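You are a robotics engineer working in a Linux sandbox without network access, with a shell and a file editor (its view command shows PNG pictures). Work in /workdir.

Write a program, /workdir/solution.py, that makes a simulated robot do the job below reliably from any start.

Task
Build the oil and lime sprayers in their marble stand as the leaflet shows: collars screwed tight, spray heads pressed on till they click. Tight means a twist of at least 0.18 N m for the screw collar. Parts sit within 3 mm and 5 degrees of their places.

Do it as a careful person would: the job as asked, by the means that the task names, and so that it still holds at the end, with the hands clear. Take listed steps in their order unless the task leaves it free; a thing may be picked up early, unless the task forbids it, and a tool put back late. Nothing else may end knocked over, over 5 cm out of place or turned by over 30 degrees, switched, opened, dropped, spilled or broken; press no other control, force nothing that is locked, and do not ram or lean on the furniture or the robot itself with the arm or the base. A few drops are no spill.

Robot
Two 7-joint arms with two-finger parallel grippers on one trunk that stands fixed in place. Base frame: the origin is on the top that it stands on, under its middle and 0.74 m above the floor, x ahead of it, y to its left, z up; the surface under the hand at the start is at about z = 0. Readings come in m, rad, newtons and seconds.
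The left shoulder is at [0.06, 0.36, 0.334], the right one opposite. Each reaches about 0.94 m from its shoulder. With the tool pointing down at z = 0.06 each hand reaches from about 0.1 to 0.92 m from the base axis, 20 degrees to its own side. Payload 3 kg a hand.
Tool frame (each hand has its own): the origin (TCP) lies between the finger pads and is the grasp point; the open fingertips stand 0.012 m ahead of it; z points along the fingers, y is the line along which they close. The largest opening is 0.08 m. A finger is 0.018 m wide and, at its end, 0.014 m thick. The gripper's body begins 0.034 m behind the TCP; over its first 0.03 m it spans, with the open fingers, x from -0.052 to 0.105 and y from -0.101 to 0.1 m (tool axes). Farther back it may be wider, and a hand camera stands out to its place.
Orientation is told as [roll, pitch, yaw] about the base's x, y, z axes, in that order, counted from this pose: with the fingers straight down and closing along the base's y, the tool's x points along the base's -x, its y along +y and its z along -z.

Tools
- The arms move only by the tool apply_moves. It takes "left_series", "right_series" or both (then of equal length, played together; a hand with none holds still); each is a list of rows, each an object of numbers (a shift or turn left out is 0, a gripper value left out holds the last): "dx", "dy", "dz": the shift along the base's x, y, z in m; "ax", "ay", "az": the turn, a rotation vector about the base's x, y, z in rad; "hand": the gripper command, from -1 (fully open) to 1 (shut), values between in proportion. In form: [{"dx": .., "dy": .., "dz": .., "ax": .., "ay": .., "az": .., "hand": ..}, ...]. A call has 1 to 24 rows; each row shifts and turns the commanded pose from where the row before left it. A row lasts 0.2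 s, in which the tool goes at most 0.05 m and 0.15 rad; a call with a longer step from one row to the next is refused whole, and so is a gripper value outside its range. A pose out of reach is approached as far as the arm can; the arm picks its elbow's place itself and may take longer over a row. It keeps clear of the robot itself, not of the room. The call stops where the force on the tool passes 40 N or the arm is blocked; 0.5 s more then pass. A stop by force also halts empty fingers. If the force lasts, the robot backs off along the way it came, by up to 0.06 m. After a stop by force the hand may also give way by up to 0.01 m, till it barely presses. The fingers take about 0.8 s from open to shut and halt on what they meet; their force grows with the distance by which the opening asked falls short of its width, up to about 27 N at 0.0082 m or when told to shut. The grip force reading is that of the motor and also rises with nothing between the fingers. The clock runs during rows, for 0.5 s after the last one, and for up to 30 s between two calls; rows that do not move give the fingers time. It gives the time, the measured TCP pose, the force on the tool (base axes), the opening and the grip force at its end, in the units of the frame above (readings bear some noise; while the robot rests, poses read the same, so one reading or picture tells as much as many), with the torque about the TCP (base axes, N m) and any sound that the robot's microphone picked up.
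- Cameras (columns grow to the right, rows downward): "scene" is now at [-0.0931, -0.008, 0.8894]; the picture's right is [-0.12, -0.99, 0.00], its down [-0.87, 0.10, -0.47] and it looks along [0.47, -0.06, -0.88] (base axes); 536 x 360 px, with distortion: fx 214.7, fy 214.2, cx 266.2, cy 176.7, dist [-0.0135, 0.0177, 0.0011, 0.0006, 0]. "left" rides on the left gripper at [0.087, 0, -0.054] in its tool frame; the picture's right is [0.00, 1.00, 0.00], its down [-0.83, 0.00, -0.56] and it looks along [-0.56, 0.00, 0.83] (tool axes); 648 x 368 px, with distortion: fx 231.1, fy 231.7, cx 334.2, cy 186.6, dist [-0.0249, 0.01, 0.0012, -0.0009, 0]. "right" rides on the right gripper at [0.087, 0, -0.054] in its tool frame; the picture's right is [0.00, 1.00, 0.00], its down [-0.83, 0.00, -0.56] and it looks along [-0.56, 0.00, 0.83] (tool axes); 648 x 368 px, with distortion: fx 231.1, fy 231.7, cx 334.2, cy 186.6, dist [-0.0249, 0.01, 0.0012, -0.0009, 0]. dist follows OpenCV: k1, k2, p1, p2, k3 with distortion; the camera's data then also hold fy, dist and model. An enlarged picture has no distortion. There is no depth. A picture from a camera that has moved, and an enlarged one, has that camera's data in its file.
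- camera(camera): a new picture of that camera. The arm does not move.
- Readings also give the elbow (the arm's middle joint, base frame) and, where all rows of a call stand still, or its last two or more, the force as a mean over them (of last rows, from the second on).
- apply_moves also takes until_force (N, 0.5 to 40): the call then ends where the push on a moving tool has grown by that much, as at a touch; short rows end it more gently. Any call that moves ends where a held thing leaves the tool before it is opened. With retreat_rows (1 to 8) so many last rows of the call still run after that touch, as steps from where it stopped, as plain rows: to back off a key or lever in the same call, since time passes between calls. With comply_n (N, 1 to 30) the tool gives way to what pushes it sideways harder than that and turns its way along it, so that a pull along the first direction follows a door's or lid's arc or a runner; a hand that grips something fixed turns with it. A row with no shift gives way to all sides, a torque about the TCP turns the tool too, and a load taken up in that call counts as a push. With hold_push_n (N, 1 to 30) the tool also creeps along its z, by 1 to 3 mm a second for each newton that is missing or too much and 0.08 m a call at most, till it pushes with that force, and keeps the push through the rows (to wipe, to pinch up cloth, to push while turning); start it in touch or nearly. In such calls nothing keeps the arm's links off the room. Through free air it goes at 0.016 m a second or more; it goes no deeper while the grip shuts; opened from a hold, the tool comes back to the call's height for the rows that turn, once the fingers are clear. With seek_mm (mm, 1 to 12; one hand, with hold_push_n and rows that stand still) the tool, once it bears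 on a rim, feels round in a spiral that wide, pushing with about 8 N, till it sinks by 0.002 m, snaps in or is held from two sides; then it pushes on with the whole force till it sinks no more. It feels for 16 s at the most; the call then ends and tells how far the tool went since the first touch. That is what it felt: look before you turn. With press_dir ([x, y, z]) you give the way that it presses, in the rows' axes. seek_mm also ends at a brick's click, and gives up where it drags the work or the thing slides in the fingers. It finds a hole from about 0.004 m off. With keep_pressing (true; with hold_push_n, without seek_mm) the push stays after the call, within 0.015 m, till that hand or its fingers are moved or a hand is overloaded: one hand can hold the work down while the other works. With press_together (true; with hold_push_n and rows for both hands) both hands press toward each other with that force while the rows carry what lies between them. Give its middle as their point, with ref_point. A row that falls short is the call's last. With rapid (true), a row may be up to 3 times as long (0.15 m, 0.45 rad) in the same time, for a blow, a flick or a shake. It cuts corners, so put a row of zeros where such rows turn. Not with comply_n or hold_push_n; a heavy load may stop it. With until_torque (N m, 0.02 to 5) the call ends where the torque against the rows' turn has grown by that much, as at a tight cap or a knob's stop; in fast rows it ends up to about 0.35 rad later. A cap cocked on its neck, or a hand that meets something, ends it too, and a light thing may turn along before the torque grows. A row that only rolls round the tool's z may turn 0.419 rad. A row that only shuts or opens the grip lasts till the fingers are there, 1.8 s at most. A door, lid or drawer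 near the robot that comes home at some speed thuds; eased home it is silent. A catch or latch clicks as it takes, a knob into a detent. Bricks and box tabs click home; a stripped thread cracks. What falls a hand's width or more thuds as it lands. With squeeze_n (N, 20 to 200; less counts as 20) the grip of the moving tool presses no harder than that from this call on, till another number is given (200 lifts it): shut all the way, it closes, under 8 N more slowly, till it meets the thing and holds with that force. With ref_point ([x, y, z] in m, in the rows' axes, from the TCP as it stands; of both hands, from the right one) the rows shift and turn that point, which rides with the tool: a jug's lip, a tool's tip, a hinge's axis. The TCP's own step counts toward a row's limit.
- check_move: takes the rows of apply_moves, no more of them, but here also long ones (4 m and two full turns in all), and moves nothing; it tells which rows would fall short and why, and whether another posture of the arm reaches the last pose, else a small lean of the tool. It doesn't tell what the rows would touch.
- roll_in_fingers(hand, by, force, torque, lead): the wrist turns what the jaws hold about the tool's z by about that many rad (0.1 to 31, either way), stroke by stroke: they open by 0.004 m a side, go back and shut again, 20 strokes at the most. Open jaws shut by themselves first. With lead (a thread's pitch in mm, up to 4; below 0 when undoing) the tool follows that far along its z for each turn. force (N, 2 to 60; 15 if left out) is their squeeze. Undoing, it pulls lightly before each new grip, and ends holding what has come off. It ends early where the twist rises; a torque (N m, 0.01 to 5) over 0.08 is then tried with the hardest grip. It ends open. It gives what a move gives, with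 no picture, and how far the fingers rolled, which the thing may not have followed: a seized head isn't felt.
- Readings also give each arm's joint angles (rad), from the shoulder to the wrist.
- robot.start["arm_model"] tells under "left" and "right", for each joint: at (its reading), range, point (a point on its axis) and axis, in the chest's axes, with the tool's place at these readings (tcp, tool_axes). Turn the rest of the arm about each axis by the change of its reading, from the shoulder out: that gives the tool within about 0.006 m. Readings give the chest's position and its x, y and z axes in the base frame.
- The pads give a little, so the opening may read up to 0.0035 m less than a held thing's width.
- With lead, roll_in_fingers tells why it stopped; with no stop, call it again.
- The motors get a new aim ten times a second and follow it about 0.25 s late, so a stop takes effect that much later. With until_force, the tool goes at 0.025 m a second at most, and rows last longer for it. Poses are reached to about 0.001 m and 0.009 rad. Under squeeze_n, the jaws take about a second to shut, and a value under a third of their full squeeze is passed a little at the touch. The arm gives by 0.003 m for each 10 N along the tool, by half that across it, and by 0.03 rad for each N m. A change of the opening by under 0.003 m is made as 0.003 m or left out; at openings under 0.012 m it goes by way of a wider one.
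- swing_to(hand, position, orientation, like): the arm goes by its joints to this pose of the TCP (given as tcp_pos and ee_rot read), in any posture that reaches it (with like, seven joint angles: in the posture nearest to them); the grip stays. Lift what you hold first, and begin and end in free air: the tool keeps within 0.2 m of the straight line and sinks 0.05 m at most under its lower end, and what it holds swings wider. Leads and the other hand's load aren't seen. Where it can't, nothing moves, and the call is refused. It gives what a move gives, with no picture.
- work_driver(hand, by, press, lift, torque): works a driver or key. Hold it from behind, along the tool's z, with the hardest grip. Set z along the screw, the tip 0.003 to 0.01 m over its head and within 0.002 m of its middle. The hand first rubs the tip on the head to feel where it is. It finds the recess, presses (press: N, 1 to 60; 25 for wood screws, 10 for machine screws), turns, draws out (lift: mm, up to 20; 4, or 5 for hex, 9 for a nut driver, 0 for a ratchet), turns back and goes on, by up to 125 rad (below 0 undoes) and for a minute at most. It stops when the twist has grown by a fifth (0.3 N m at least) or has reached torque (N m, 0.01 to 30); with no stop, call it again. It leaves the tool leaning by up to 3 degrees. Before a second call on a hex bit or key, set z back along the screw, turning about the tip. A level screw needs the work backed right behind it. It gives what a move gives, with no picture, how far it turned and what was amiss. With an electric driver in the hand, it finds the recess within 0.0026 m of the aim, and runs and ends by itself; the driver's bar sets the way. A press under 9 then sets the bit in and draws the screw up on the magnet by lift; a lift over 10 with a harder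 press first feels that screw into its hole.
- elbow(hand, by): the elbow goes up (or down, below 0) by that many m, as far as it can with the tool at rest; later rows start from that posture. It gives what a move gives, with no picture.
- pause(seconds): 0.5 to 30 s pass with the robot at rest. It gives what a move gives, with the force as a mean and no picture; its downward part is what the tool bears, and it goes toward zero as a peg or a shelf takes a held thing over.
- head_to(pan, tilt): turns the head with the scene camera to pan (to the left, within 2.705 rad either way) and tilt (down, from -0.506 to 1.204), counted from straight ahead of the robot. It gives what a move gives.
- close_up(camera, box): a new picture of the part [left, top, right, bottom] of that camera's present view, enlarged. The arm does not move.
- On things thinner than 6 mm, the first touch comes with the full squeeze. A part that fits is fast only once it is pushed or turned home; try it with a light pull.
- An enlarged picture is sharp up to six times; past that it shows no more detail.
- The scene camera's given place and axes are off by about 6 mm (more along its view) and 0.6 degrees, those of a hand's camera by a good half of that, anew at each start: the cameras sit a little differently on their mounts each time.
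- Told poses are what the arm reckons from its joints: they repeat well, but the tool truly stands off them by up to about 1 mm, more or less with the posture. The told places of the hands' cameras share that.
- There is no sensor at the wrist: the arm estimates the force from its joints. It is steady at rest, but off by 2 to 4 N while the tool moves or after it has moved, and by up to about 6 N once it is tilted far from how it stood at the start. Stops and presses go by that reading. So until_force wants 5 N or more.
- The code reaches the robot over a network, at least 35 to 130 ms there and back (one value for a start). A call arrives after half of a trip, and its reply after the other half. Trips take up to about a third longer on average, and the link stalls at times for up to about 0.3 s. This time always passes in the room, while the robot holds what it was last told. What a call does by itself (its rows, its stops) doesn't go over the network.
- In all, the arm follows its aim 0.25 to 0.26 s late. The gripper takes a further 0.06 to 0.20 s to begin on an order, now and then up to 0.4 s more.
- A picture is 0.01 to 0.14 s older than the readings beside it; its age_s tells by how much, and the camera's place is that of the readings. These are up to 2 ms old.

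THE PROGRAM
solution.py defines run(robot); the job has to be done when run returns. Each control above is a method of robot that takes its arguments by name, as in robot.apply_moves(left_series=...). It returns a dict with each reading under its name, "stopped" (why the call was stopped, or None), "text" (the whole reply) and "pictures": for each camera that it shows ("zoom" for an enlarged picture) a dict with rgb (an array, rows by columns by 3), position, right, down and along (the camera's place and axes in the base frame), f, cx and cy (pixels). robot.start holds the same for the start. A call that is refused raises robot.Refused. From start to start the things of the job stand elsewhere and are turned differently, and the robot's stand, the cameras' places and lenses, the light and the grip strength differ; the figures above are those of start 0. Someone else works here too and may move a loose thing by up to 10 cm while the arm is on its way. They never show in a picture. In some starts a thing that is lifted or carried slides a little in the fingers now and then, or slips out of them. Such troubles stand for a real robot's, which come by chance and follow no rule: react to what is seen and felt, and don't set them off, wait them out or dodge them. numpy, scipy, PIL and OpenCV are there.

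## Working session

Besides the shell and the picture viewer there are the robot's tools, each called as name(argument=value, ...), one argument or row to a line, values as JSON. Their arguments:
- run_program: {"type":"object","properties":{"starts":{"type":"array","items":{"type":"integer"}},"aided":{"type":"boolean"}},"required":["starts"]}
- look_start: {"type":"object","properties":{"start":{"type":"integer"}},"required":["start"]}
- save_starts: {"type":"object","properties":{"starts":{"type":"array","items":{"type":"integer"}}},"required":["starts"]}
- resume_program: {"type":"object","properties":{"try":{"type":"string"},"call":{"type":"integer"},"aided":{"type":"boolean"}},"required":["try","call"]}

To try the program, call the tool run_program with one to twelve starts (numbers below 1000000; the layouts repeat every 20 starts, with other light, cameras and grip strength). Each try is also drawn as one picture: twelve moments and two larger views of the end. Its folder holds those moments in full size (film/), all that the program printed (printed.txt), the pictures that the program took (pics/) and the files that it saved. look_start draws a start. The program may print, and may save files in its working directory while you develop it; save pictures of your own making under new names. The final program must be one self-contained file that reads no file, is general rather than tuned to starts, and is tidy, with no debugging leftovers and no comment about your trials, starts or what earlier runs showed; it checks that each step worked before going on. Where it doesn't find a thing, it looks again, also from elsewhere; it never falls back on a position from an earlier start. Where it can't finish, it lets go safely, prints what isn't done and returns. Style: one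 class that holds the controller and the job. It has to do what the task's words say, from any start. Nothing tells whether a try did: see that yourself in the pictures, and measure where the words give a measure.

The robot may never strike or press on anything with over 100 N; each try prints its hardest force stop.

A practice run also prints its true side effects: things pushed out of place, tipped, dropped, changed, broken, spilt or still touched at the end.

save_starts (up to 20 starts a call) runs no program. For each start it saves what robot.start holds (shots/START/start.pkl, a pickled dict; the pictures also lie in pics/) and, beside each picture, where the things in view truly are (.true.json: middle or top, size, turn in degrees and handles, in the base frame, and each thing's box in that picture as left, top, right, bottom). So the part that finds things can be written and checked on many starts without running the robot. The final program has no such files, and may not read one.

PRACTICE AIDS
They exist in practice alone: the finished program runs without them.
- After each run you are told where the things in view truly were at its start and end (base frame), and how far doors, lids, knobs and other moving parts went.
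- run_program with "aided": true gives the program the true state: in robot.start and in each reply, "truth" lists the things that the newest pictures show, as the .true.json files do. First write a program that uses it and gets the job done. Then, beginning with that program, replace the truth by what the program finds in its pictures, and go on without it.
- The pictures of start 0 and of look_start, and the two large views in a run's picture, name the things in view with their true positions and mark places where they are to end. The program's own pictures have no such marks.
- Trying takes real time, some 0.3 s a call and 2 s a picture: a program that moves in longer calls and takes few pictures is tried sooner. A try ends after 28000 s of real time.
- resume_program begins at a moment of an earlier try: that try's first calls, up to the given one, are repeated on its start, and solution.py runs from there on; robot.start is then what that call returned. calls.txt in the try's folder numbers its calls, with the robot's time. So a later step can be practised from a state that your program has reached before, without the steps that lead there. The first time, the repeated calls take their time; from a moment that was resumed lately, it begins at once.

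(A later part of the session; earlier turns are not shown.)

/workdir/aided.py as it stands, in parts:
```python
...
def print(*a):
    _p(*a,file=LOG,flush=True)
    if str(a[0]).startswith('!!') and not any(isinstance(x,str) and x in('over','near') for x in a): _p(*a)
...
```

View /workdir/runs/065_start238/film.png

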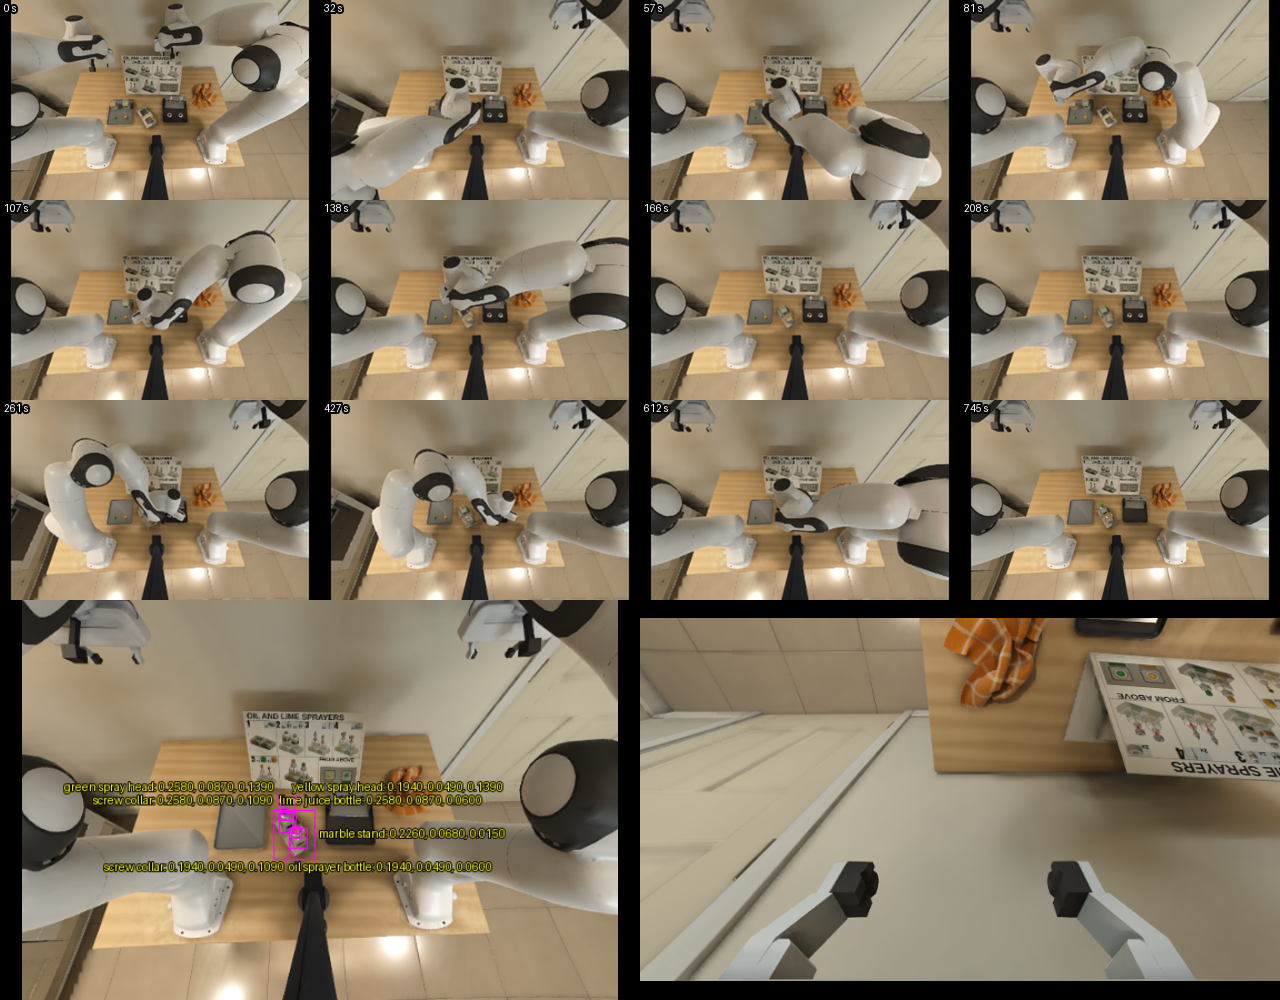

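View /workdir/runs/065_start239/film.png

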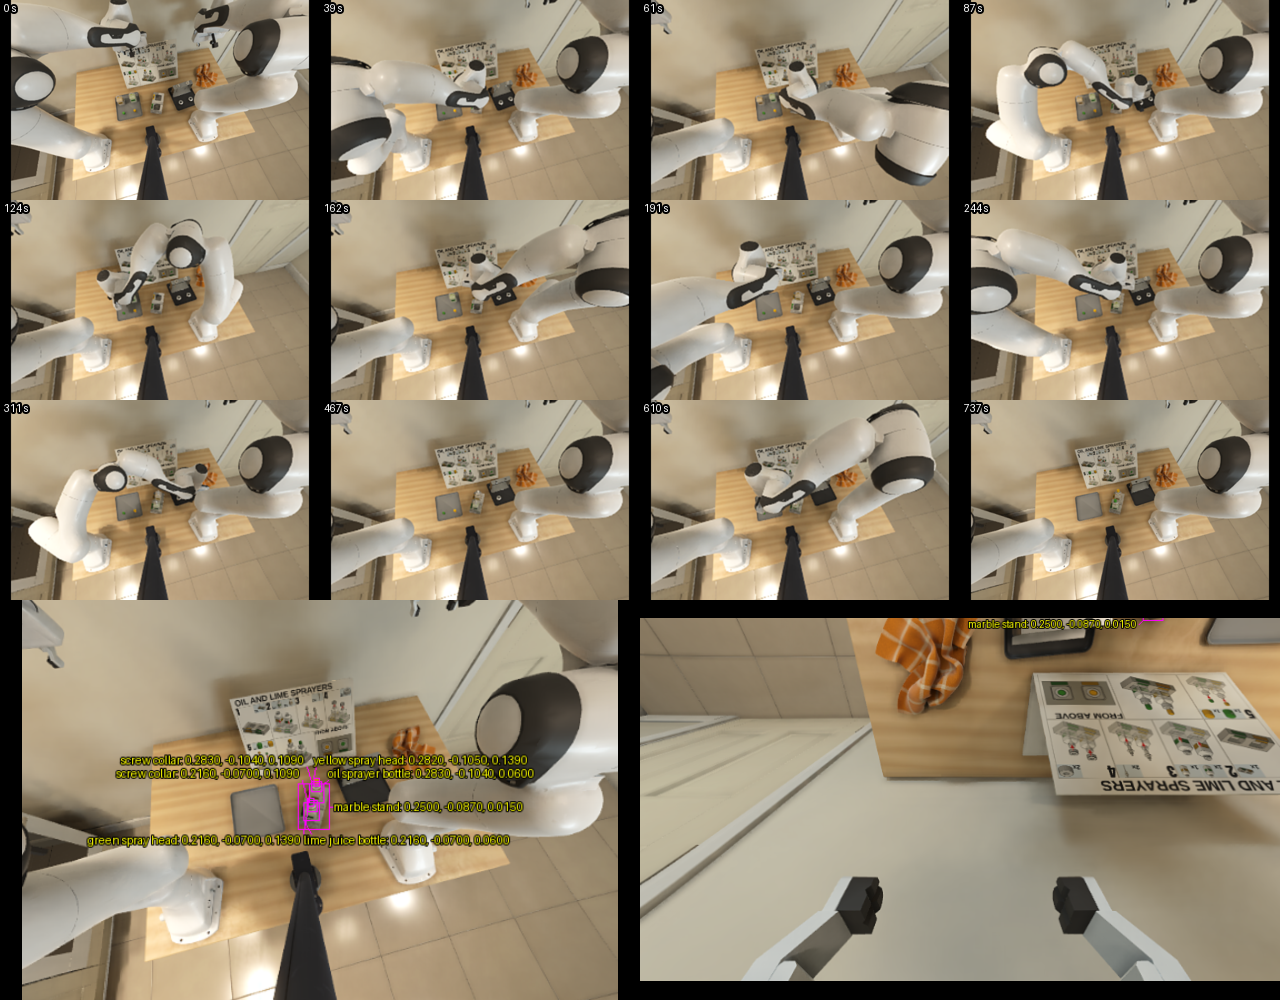

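View /workdir/runs/065_start241/film.png

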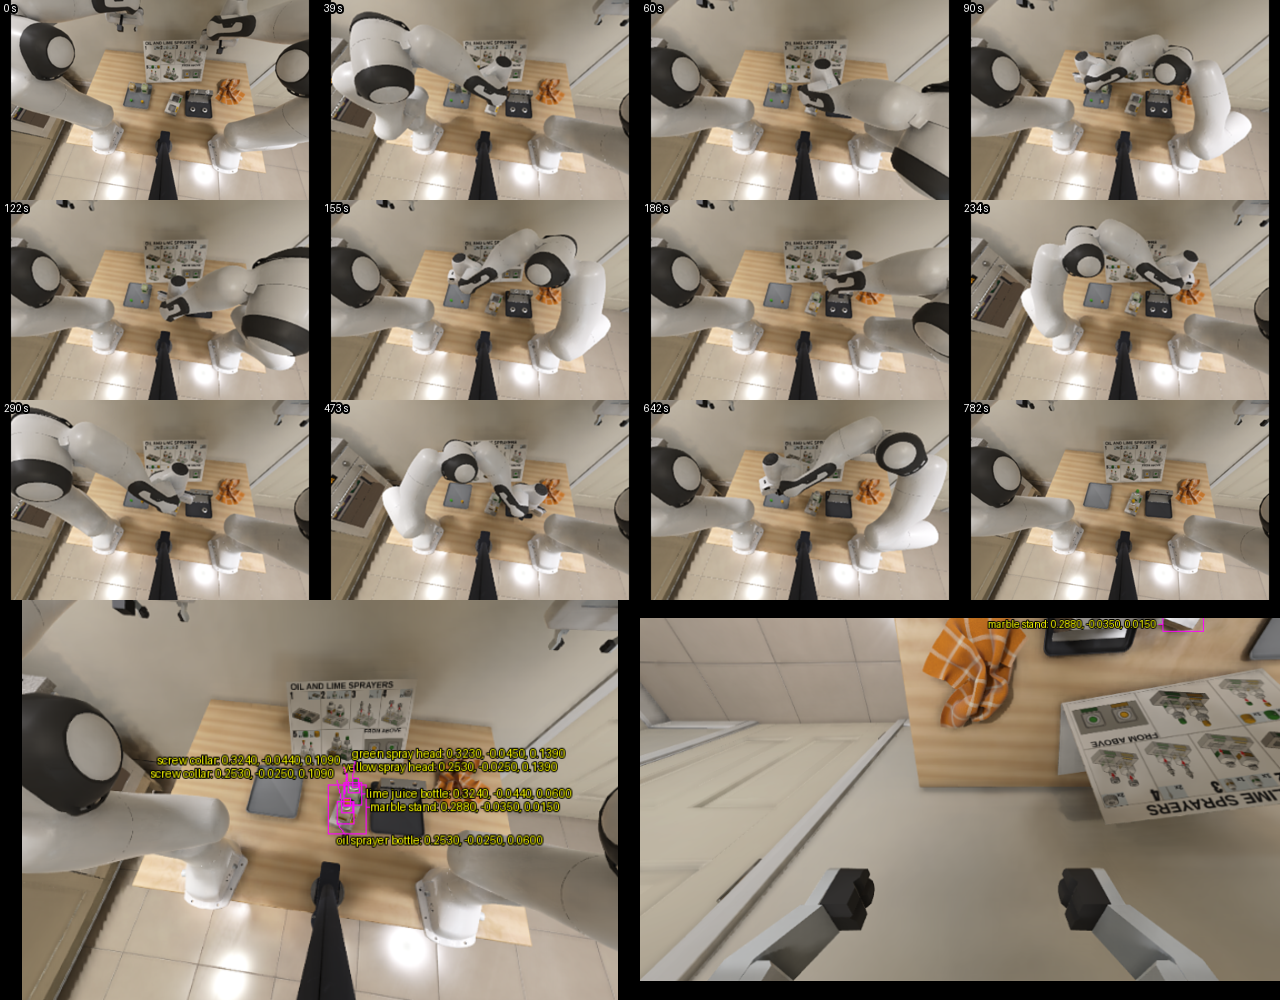

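```bash
cd /workdir; python3 - <<'E'
import glob, os
from PIL import Image, ImageDraw
rows=[]
for s in (238,239,241):
    fs=sorted(glob.glob(f'runs/065_start{s}/pics/*.png'))
    z=[f for f in fs if 'zoom' in f]
    print(s,len(fs),len(z),[os.path.basename(f) for f in z[-22:]])
    rows.append(z[-22:][::3][:8] if z else fs[-8:])
W,H=240,200
sheet=Image.new('RGB',(W*8,H*3))
for r,fs in enumerate(rows):
    for c,f in enumerate(fs):
        im=Image.open(f).convert('RGB'); im.thumbnail((W,H))
        ImageDraw.Draw(im).text((2,2),f.split('start')[1][:3]+' '+os.path.basename(f),fill=(255,0,0))
        sheet.paste(im,(c*W,r*H))
sheet.save('check_065_sheet.png')
E
```

```text
238 87 84 ['307_zoom.png', '309_zoom.png', '320_zoom.png', '321_zoom.png', '323_zoom.png', '326_zoom.png', '333_zoom.png', '335_zoom.png', '337_zoom.png', '340_zoom.png', '349_zoom.png', '768_zoom.png', '772_zoom.png', '774_zoom.png', '780_zoom.png', '788_zoom.png', '791_zoom.png', '792_zoom.png', '798_zoom.png', '806_zoom.png', '807_zoom.png', '809_zoom.png']
239 86 83 ['328_zoom.png', '330_zoom.png', '336_zoom.png', '344_zoom.png', '348_zoom.png', '349_zoom.png', '355_zoom.png', '366_zoom.png', '367_zoom.png', '369_zoom.png', '374_zoom.png', '376_zoom.png', '378_zoom.png', '382_zoom.png', '388_zoom.png', '394_zoom.png', '398_zoom.png', '399_zoom.png', '404_zoom.png', '416_zoom.png', '417_zoom.png', '419_zoom.png']
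241 96 93 ['339_zoom.png', '341_zoom.png', '347_zoom.png', '356_zoom.png', '357_zoom.png', '359_zoom.png', '364_zoom.png', '367_zoom.png', '369_zoom.png', '372_zoom.png', '378_zoom.png', '383_zoom.png', '387_zoom.png', '389_zoom.png', '395_zoom.png', '401_zoom.png', '404_zoom.png', '405_zoom.png', '408_zoom.png', '416_zoom.png', '417_zoom.png', '419_zoom.png']
```

View /workdir/check_065_sheet.png

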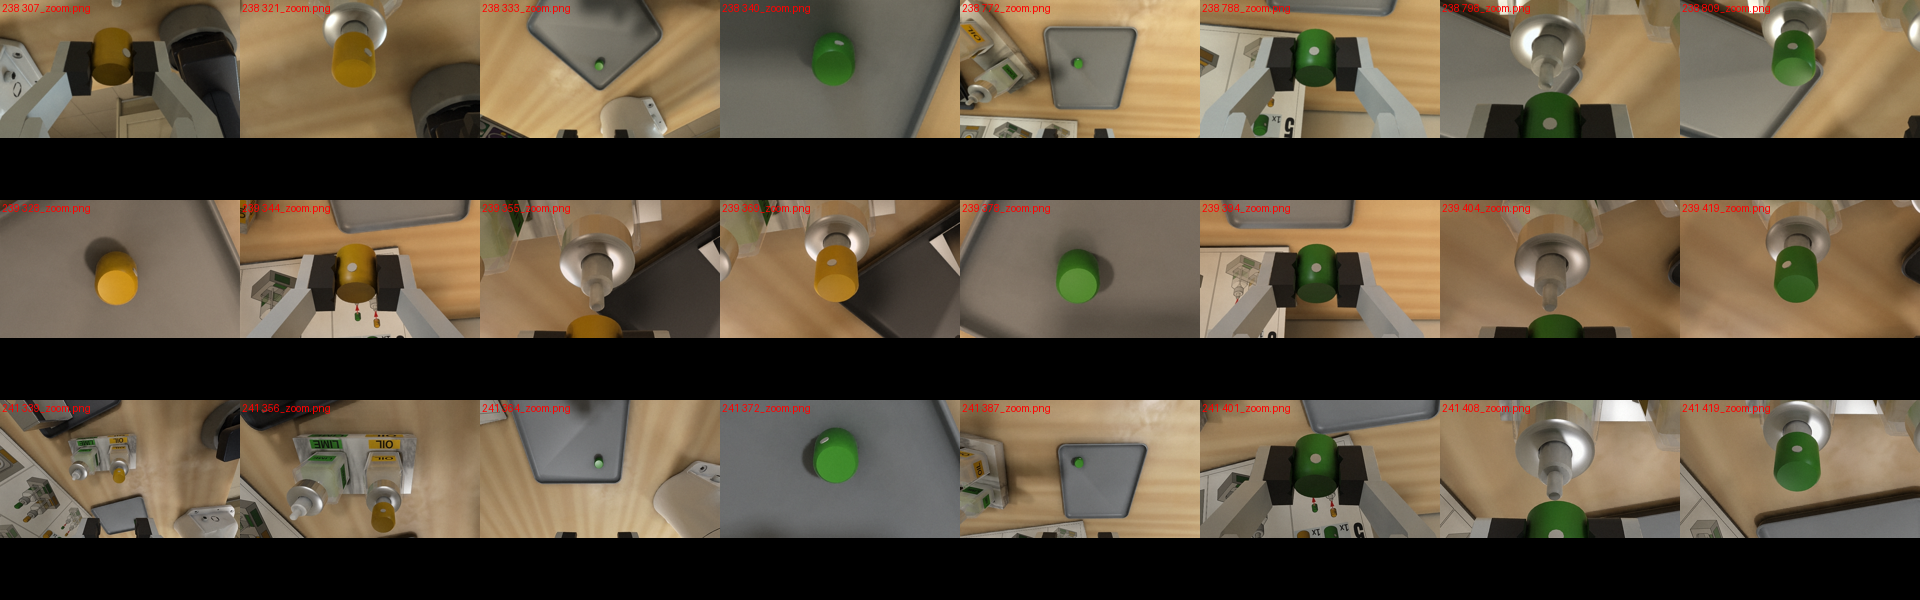

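look_start(
  start=239,
)

```text
clock: 0.0
left_tcp_pos: [0.5154, 0.0091, 0.2848]
left_ee_rot: [0.0, 0.0, 0.001]
left_contact_force: [0.0, 0.0, 0.0]
left_ft_torque: [0.0, 0.0, 0.0]
left_gripper_width: 0.0801
left_grasp_force: 0.1
left_joint angles: [0.569, 0.129, 0.093, 2.033, -0.016, 0.981, 0.668]
left_elbow: [0.159, 0.288, 0.6369]
right_tcp_pos: [0.4817, -0.468, 0.2772]
right_ee_rot: [0.0, 0.0, 0.002]
right_contact_force: [0.0, 0.0, 0.0]
right_ft_torque: [0.0, 0.0, 0.0]
right_gripper_width: 0.0801
right_grasp_force: 0.0
right_joint angles: [-0.267, -0.267, 0.016, 2.515, 0.005, 0.894, -0.257]
right_elbow: [0.057, -0.3581, 0.661]
chest position: [0.0, -0.0, 0.3338]
chest axes: [[1.0, 0.0004, 0.0], [-0.0004, 1.0, 0.0], [0.0, 0.0, 1.0]]
head pan, tilt: [-0.25, 1.141]
pictures: runs/066_start239/pics/000_scene.png, runs/066_start239/pics/000_right.png, runs/066_start239/pics/000_left.png
```

View /workdir/runs/066_start239/pics/000_scene.png

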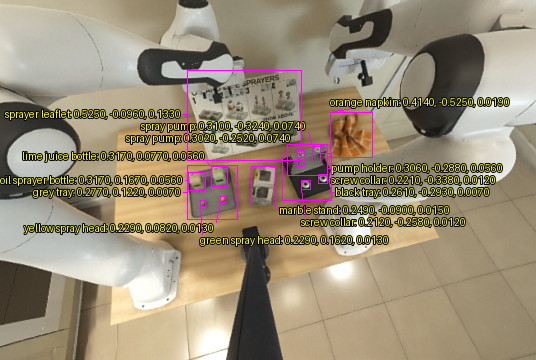

